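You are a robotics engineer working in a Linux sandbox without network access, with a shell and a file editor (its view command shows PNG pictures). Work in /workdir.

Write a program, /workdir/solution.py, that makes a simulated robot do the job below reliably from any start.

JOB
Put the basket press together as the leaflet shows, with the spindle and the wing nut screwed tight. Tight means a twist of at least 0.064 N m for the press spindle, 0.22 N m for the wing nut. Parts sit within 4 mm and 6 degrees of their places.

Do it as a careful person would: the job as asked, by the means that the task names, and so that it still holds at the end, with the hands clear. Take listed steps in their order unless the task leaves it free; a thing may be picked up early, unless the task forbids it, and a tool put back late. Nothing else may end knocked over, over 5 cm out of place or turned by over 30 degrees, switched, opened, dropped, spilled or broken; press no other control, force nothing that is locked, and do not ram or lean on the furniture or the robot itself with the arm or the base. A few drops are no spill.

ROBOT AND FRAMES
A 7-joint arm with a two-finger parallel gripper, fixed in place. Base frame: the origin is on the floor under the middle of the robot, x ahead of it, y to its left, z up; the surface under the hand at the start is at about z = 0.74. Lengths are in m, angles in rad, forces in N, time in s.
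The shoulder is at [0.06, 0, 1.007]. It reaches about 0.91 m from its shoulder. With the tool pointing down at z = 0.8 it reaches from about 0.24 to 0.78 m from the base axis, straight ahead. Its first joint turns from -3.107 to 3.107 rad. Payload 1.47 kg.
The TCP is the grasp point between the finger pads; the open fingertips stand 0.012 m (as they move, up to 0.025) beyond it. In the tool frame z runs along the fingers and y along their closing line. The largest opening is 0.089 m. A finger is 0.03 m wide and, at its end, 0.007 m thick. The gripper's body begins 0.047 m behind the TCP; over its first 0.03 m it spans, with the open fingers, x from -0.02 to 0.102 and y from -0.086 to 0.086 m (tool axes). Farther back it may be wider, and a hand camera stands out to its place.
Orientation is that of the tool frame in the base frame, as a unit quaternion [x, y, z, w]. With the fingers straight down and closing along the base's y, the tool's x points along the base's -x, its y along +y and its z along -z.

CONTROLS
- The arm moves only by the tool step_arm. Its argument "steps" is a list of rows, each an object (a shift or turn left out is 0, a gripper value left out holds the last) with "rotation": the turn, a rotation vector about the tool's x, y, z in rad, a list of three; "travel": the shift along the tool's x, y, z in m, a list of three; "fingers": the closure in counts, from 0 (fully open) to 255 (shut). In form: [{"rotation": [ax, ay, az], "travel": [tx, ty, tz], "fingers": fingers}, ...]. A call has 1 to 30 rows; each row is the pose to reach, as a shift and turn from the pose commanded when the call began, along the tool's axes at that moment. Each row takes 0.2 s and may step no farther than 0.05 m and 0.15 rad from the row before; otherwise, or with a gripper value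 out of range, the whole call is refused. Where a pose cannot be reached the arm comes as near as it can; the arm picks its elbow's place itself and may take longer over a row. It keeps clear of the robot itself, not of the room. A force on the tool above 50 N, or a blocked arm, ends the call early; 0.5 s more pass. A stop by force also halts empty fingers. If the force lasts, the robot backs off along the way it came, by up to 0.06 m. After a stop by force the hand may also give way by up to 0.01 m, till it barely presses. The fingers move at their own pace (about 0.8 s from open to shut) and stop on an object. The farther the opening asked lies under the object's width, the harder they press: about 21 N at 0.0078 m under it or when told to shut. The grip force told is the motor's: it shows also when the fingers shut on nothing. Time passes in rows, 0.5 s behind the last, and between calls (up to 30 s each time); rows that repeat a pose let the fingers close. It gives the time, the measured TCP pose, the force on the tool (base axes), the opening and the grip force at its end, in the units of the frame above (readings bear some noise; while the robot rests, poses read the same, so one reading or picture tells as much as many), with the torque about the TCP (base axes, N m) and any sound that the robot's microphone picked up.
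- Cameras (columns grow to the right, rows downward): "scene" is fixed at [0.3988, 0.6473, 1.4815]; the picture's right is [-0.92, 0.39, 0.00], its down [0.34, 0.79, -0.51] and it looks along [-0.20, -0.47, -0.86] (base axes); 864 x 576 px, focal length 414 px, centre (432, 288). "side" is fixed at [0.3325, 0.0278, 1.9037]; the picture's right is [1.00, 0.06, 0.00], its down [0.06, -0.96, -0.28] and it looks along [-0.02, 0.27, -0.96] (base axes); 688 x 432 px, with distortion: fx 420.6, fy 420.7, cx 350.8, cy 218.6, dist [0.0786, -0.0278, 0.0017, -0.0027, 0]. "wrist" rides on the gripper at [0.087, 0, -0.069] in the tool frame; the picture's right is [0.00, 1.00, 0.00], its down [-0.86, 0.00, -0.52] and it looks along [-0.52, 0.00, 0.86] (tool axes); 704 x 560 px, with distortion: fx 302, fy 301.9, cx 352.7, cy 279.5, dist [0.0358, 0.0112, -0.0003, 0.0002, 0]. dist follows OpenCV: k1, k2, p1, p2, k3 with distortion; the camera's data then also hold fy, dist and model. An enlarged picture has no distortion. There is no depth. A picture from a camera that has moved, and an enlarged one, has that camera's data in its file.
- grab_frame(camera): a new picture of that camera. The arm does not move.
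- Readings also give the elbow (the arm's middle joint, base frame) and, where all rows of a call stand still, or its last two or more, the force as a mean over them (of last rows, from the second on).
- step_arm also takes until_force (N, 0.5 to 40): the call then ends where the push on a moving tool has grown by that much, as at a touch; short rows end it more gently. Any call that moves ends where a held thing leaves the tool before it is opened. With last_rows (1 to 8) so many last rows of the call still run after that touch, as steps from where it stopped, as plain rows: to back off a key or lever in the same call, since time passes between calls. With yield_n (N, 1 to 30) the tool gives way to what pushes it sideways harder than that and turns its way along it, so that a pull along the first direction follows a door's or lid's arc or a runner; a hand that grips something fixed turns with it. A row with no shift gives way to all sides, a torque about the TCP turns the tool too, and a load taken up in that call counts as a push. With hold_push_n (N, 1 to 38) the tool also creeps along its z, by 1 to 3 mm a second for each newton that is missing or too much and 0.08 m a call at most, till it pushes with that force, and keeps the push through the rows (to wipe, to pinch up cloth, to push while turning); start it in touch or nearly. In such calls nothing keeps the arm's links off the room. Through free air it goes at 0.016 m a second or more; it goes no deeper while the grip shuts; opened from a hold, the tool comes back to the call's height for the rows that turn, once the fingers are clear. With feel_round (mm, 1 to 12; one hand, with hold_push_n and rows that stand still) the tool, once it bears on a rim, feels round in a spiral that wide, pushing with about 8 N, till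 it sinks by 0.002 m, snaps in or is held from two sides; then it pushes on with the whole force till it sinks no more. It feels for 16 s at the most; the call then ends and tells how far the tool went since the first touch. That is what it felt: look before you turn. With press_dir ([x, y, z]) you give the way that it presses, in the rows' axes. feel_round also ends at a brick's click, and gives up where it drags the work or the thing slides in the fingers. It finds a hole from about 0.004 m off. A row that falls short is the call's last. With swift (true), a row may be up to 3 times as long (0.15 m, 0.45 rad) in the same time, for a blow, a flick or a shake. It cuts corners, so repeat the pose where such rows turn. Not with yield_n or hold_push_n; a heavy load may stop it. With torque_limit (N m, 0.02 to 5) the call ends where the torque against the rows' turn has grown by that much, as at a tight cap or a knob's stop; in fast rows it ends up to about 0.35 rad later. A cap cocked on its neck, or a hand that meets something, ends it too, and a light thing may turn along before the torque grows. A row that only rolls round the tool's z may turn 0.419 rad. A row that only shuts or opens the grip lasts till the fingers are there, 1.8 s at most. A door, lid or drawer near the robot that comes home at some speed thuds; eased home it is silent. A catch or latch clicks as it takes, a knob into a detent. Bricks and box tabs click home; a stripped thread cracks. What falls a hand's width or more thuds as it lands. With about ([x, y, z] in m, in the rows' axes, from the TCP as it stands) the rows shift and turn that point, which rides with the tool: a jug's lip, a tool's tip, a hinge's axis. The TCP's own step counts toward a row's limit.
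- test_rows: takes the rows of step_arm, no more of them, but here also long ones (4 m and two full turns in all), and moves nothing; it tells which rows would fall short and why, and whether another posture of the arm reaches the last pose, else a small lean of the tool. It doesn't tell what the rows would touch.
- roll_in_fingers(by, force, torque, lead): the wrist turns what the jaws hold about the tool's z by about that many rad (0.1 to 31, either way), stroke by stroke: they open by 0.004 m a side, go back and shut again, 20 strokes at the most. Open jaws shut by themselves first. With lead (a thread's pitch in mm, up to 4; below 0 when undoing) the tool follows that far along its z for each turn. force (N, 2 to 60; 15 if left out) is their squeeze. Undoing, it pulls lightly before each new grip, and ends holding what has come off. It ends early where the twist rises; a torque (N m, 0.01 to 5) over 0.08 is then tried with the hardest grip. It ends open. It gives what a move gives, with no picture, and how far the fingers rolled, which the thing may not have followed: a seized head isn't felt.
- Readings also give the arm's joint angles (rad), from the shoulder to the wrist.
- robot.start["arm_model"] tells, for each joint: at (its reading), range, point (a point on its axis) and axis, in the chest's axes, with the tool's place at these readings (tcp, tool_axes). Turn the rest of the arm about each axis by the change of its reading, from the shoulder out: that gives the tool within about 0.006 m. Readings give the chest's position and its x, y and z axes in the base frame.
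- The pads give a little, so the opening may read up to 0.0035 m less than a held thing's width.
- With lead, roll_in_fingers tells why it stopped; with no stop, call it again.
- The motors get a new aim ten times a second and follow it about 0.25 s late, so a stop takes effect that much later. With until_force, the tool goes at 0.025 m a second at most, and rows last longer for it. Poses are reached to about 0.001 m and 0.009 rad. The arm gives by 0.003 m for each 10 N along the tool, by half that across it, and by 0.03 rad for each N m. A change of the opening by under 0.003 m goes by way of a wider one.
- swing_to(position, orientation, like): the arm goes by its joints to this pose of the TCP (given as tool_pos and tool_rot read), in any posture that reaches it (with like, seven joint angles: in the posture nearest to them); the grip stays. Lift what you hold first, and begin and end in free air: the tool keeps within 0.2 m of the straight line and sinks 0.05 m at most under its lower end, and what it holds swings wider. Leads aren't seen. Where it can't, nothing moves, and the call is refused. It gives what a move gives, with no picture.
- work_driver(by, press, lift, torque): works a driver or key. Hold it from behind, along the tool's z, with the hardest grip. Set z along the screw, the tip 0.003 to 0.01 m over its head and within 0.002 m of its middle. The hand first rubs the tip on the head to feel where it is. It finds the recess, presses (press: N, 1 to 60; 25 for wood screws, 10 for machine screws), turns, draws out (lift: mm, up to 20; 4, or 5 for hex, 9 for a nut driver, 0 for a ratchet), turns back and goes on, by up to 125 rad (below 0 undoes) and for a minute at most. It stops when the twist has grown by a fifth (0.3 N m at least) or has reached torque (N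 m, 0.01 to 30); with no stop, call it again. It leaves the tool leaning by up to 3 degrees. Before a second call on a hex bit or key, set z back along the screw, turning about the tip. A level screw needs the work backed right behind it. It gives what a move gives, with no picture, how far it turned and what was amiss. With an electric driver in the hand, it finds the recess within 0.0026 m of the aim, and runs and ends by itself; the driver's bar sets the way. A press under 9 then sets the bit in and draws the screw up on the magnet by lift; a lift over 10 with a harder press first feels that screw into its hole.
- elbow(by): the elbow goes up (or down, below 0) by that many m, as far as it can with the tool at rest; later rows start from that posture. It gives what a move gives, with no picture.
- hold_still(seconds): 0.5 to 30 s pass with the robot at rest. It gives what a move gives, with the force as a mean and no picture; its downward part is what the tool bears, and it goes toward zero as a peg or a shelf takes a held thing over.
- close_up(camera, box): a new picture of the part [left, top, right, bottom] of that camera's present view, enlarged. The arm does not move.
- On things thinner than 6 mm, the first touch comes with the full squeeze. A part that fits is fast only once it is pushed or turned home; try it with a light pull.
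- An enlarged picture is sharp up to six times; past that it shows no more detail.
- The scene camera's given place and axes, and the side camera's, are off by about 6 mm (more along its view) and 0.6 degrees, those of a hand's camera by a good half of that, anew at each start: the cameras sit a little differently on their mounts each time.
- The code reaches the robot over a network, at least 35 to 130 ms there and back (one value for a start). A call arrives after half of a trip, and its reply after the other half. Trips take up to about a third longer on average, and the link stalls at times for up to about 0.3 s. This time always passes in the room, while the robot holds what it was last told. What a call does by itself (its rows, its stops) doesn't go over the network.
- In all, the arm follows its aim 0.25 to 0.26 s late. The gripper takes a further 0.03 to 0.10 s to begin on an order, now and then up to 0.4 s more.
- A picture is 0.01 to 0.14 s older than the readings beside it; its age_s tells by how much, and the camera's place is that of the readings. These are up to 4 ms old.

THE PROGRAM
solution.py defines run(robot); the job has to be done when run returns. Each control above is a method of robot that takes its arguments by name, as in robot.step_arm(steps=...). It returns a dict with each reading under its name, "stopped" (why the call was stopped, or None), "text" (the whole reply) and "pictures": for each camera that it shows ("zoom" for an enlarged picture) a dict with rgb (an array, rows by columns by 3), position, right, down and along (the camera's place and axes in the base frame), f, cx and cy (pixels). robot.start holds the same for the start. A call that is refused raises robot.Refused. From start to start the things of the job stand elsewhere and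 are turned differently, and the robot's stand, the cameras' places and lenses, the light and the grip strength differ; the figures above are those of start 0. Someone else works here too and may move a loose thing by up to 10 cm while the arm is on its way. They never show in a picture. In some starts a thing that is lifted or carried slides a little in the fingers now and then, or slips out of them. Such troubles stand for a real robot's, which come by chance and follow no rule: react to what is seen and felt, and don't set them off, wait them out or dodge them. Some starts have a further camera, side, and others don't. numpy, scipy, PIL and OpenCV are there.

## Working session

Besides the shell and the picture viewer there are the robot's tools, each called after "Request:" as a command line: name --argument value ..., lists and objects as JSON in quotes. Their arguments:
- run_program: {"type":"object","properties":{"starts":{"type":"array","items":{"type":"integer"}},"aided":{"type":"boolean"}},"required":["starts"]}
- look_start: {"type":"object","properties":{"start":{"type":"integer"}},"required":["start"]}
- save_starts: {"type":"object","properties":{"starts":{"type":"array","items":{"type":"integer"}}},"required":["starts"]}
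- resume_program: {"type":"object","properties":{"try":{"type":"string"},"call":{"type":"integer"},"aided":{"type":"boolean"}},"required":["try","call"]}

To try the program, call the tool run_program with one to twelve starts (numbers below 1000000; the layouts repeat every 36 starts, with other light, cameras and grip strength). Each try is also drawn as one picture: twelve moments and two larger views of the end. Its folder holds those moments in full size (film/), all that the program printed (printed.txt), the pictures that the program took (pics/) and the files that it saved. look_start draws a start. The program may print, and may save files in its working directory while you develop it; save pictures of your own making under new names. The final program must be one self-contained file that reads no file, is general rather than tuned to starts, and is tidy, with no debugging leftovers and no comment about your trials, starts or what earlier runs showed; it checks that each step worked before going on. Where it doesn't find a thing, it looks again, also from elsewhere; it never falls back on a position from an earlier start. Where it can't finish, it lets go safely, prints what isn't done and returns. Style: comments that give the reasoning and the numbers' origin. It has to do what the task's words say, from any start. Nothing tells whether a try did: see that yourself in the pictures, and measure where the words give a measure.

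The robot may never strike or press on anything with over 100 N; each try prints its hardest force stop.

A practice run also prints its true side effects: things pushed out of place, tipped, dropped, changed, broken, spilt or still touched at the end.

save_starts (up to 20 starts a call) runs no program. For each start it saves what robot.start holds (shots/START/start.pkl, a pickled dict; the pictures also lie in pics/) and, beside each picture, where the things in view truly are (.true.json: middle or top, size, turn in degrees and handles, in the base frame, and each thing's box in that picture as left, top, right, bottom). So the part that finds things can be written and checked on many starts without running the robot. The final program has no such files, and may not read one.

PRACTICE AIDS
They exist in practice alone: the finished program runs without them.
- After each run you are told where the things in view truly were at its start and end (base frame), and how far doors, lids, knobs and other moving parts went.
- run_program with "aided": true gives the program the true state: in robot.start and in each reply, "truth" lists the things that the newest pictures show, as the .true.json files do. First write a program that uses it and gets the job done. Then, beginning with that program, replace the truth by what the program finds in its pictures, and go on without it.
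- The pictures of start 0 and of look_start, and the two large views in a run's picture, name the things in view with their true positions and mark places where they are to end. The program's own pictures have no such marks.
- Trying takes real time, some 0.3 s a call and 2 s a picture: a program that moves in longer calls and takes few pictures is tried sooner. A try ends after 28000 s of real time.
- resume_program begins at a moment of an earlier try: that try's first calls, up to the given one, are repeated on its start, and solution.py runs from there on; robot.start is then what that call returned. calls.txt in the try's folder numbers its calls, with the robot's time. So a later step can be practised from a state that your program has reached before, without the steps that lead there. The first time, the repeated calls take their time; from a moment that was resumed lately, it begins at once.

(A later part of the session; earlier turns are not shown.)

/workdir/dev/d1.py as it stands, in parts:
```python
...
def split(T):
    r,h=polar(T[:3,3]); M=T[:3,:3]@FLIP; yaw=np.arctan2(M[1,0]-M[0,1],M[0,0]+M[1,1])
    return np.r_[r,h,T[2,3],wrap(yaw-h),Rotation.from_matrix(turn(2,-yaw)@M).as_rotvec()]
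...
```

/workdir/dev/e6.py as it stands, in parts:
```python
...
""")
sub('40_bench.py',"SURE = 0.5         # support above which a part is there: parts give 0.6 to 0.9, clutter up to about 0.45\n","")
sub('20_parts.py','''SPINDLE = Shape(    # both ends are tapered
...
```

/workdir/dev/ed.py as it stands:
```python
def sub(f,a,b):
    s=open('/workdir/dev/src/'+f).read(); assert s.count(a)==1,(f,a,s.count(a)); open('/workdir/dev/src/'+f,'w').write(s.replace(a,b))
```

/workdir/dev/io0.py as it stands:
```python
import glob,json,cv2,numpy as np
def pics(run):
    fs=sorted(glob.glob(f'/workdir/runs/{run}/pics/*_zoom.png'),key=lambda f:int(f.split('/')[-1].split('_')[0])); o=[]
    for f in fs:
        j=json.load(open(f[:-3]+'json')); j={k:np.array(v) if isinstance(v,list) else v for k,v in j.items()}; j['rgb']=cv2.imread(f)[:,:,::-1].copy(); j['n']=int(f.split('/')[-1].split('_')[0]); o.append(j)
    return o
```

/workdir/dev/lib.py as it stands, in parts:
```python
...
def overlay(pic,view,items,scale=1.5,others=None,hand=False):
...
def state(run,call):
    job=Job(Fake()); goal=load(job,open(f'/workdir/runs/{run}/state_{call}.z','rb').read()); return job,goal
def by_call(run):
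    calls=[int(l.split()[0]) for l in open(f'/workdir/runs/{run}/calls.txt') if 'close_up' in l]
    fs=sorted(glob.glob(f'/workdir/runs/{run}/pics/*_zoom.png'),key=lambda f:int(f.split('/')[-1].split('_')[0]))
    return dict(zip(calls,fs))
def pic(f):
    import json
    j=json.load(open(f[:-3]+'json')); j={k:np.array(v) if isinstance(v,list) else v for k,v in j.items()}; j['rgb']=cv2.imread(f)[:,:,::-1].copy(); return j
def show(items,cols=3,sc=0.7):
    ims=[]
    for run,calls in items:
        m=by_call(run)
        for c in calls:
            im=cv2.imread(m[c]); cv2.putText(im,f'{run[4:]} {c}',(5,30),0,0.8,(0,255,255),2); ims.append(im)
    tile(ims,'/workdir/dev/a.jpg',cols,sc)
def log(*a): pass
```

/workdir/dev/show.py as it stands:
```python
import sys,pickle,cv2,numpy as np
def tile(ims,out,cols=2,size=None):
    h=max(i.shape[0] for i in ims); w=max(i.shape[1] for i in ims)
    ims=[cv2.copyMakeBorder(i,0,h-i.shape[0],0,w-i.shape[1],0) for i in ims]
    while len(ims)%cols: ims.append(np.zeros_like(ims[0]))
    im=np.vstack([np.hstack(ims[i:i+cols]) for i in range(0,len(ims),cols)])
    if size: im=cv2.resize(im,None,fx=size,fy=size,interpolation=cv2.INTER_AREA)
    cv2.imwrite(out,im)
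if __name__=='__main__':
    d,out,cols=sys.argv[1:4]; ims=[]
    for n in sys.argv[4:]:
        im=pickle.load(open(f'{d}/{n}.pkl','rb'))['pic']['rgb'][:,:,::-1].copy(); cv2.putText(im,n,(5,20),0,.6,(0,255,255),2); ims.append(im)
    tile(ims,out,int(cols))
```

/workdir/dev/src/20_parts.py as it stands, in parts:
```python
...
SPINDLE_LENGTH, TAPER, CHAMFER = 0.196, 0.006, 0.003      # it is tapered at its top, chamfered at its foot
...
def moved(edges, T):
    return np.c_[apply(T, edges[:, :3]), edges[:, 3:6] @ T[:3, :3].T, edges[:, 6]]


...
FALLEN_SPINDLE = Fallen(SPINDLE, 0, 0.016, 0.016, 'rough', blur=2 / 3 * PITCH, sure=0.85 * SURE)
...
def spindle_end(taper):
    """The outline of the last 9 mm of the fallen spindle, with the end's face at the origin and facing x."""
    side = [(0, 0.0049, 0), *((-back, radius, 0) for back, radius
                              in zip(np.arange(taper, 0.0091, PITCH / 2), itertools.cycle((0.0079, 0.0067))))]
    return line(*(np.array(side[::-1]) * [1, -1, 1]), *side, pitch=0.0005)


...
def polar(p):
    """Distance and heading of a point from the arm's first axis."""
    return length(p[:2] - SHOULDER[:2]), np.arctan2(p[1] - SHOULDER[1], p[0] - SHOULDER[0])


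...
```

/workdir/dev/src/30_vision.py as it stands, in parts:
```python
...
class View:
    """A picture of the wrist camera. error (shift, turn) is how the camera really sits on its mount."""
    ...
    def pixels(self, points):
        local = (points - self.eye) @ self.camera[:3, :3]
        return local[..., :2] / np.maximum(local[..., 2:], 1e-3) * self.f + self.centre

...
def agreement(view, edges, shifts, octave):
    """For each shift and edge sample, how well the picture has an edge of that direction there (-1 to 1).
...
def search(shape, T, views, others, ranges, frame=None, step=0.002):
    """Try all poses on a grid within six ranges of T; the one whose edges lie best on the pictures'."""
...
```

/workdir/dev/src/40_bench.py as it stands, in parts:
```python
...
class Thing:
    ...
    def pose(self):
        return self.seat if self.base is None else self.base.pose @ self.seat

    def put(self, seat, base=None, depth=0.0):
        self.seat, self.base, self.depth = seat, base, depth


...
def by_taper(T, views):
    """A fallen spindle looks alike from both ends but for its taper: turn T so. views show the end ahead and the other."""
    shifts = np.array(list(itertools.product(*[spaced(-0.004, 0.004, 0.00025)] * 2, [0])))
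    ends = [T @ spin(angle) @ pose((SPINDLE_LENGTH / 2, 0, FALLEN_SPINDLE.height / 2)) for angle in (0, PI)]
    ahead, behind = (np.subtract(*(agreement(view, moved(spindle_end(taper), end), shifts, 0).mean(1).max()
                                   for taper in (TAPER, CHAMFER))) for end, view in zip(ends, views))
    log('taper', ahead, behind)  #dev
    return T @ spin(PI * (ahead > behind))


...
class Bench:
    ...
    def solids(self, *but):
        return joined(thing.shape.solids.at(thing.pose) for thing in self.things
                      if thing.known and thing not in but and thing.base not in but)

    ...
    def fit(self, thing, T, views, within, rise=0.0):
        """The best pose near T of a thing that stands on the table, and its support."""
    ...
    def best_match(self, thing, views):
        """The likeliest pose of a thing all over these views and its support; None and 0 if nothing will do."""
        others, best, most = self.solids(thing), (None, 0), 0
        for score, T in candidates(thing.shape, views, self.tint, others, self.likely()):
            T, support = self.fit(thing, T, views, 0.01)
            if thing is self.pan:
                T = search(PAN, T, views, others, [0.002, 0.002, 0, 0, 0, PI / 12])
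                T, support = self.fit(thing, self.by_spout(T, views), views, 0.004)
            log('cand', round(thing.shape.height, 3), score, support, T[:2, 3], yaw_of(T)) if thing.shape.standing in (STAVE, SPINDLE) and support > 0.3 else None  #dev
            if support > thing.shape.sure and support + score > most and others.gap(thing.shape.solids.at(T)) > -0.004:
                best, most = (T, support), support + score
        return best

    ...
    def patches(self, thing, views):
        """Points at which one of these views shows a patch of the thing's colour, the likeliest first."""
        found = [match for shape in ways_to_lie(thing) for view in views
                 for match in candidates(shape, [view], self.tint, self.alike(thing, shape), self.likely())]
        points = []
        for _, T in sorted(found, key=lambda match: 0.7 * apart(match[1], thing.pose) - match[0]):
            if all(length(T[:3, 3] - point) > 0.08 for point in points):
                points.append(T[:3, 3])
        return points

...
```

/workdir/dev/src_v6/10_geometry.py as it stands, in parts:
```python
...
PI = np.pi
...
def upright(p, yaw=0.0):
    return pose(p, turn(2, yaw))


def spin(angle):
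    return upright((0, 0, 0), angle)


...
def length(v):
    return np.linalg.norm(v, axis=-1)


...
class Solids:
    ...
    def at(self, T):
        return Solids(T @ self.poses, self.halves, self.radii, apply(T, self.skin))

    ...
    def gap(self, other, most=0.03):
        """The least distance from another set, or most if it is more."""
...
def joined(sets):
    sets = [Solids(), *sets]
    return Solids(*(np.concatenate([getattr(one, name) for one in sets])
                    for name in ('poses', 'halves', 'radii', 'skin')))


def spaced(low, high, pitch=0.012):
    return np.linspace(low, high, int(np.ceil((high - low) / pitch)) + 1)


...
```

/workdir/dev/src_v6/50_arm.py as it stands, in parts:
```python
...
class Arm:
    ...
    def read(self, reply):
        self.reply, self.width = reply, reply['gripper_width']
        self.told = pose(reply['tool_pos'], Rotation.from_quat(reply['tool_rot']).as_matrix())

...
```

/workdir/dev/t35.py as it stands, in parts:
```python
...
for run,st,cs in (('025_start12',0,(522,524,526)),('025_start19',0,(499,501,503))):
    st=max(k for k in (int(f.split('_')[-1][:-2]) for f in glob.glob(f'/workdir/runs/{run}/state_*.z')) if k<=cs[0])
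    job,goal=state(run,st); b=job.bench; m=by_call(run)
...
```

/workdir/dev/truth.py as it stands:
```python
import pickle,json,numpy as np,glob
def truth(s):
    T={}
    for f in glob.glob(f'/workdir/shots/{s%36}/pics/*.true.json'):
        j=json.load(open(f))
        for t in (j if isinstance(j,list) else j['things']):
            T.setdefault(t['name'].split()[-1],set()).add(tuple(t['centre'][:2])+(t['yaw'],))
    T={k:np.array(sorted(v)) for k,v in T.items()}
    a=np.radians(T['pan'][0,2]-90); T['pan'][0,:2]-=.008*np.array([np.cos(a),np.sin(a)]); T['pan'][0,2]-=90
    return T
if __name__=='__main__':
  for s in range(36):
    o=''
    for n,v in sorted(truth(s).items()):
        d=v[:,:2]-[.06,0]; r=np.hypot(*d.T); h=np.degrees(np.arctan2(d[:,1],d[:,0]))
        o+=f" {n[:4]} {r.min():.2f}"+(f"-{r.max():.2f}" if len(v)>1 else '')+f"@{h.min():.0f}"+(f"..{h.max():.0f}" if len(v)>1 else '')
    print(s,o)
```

View /workdir/dev/a.jpg

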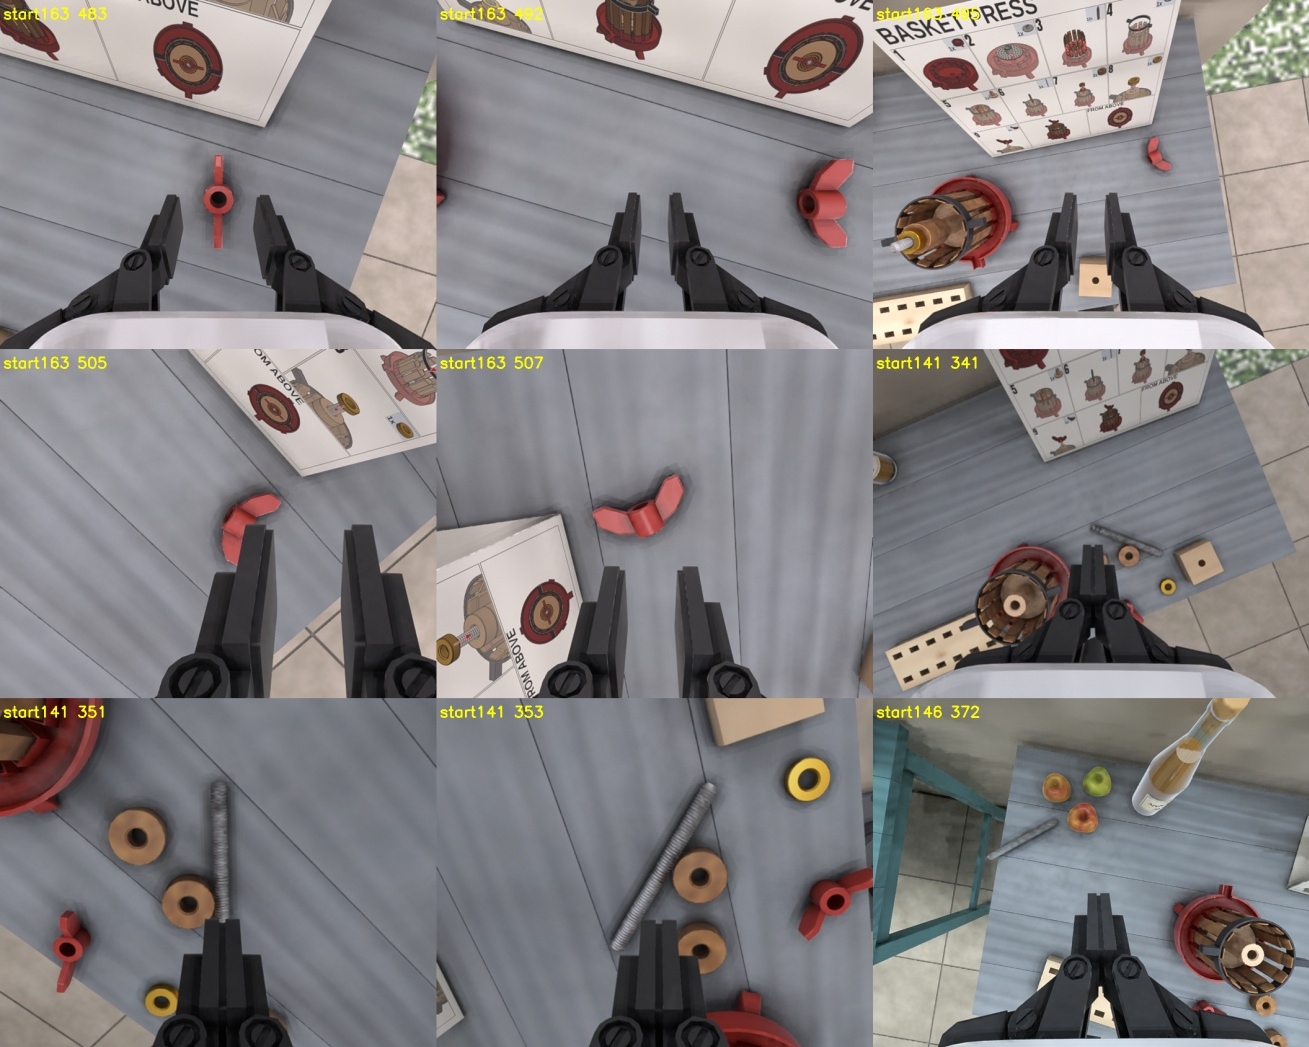

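```bash
cd /workdir/dev; python3 -c "
from lib import *
import re
items=[]
for s in (152,157,163,170,146):
    run=f'035_start{s}'; c=int(re.search(r'\[(\d+) \d+\] taper',open(f'/workdir/runs/{run}/log.txt').read())[1])
    items.append((run,[k for k in by_call(run) if k<=c][-2:]))
print(items); show(items,4,0.5)"
```

```text
[('035_start152', [364, 368]), ('035_start157', [359, 363]), ('035_start163', [358, 362]), ('035_start170', [371, 375]), ('035_start146', [374, 376])]
```

View /workdir/dev/a.jpg

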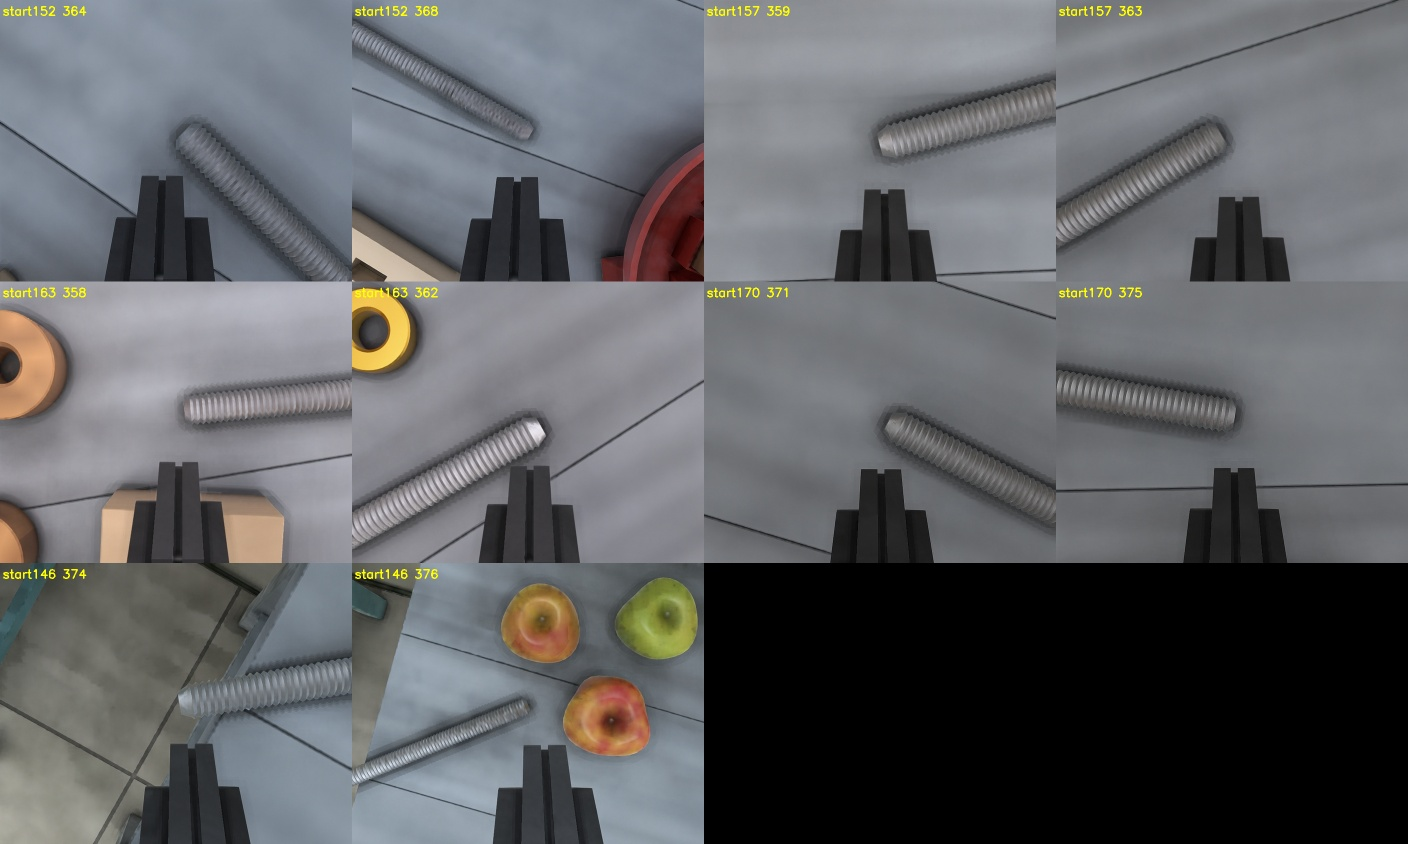

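```bash
cd /workdir/dev; cat > t39.py <<'E'
from lib import *
import re
truthy={152:0,157:1,163:0,170:1,146:1}   # 1: first view shows the taper
ims=[]
for s in truthy:
    run=f'035_start{s}'; L=open(f'/workdir/runs/{run}/log.txt').read()
    m=re.search(r'\[(\d+) \d+\] taper (\S+) (\S+)\n.*found spindle \[(.*?)\] (\S+)',L); c=int(m[1])
    st=max(int(f.split('_')[-1][:-2]) for f in glob.glob(f'/workdir/runs/{run}/state_*.z') if int(f.split('_')[-1][:-2])<c)
    job,_=state(run,st); b=job.bench
    T=upright(np.array(m[4].split(),float),float(m[5]))@spin(PI*(float(m[2])>float(m[3])))
    bc=by_call(run); ps=[pic(bc[k]) for k in [k for k in bc if k<=c][-2:]]
    views=[View(p,0.0,job.arm.error) for p in ps]
    b.spindle.shape=FALLEN_SPINDLE; b.spindle.put(T); job.held=None
    T2,sup=b.fit(b.spindle,T,views,0.005)
    out=[]
    for TT,r in ((T,0.004),(T2,0.004),(T2,0.002)):
      for octv in (0,1):
        shifts = np.array(list(itertools.product(*[spaced(-r, r, 0.00025)] * 2, [0])))
        ends = [TT @ spin(angle) @ pose((SPINDLE_LENGTH / 2, 0, FALLEN_SPINDLE.height / 2)) for angle in (0, PI)]
        sc=np.array([[agreement(view, moved(spindle_end(taper), end), shifts, octv).mean(1).max() for taper in (TAPER, CHAMFER)] for end, view in zip(ends, views)])
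        d=sc[:,0]-sc[:,1]; out.append((d[0]-d[1])*(1 if truthy[s] else -1))
        if TT is T2 and r==0.004 and octv==0: keep=sc
    print(s,round(sup,2),1000*(T2-T)[:3,3],np.round(out,2),keep.round(2).tolist())
    for p,v,end in zip(ps,views,ends):
        im=overlay(p,v,[(FALLEN_SPINDLE,T2)],3); u=(v.pixels(end[:3,3])*3).astype(int); raw=cv2.resize(p['rgb'][:,:,::-1],None,fx=3,fy=3,interpolation=cv2.INTER_CUBIC)
        for q in (raw,im): ims.append(q[u[1]-170:u[1]+170,u[0]-170:u[0]+170])
tile(ims,'a.jpg',4,0.8)
E
python3 t39.py
```

```text
152 0.69 [ 3.918 -2.489  0.   ] [0.05 0.08 0.3  0.21 0.04 0.09] [[0.52, 0.74], [0.55, 0.46]]
157 0.68 [1.927 4.503 0.   ] [0.33 0.25 0.29 0.22 0.29 0.22] [[0.77, 0.54], [0.62, 0.68]]
163 0.7 [-0.608 -5.001  0.   ] [0.02 0.08 0.32 0.14 0.21 0.13] [[0.51, 0.61], [0.85, 0.63]]
170 0.65 [2.797 1.426 0.   ] [0.21 0.12 0.22 0.1  0.22 0.1 ] [[0.63, 0.54], [0.59, 0.73]]
146 0.57 [ 2.825 -1.2    0.   ] [ 0.12  0.11 -0.13 -0.12 -0.08 -0.1 ] [[0.31, 0.34], [0.46, 0.36]]
```

View /workdir/dev/a.jpg

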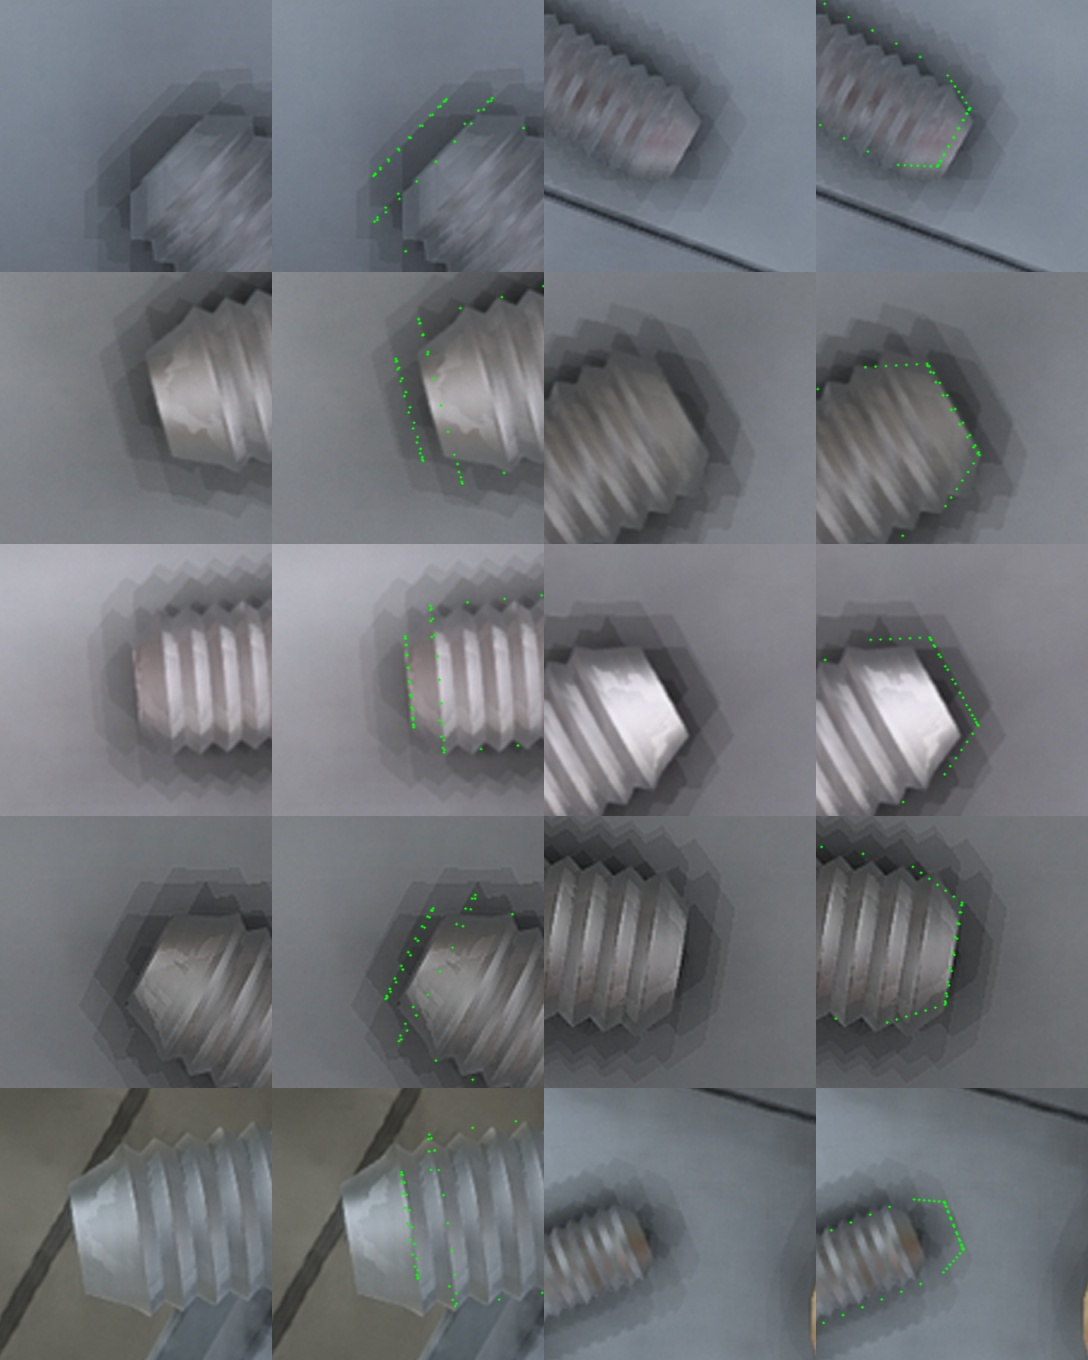

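```bash
cd /workdir/dev; sed -i 's/for TT,r in ((T,0.004),(T2,0.004),(T2,0.002)):/for TT,r in ((T,0.008),(T,0.01),(T2,0.004),(T2,0.008)):/; s/for octv in (0,1):/for octv in (0,):/' t39.py; python3 t39.py
```

```text
152 0.69 [ 3.918 -2.489  0.   ] [0.32 0.32 0.3  0.3 ] [[0.52, 0.74], [0.55, 0.46]]
157 0.68 [1.927 4.503 0.   ] [0.28 0.28 0.29 0.29] [[0.77, 0.54], [0.62, 0.68]]
163 0.7 [-0.608 -5.001  0.   ] [0.3  0.3  0.32 0.29] [[0.51, 0.61], [0.85, 0.63]]
170 0.65 [2.797 1.426 0.   ] [0.21 0.21 0.22 0.22] [[0.63, 0.54], [0.59, 0.73]]
146 0.57 [ 2.825 -1.2    0.   ] [ 0.19  0.19 -0.13  0.19] [[0.31, 0.34], [0.46, 0.36]]
```

```bash
cd /workdir/dev; cp -r src src_v7; cat > e7.py <<'E'
from ed import sub
sub('40_bench.py', "spaced(-0.004, 0.004, 0.00025)", "spaced(-0.008, 0.008, 0.00025)")
sub('40_bench.py', """        others, best, most = self.solids(thing), (None, 0), 0
""", """        others, best, most = self.solids(thing), (None, 0), 0
        # It can't be where a heavy thing is; a light one it may have pushed aside.
        heavy = joined(one.shape.solids.at(one.pose) for one in (self.pan, self.rack, self.stand)
                       if one.known and one is not thing)
""")
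sub('40_bench.py', "support + score > most and others.gap(", "support + score > most and heavy.gap(")
sub('40_bench.py', '''"""Points at which one of these views shows a patch of the thing's colour, the likeliest first."""''',
 '''"""Points within reach at which one of these views shows a patch of the thing's colour, the likeliest first."""''')
sub('40_bench.py', "if all(length(T[:3, 3] - point) > 0.08 for point in points):", "if polar(T[:3, 3])[0] < 0.78 and all(length(T[:3, 3] - point) > 0.08 for point in points):")
E
cat ed.py; python3 e7.py && cd .. && python3 dev/build.py dev
```

```text
def sub(f,a,b):
    s=open('/workdir/dev/src/'+f).read(); assert s.count(a)==1,(f,a,s.count(a)); open('/workdir/dev/src/'+f,'w').write(s.replace(a,b))
2038 lines
```

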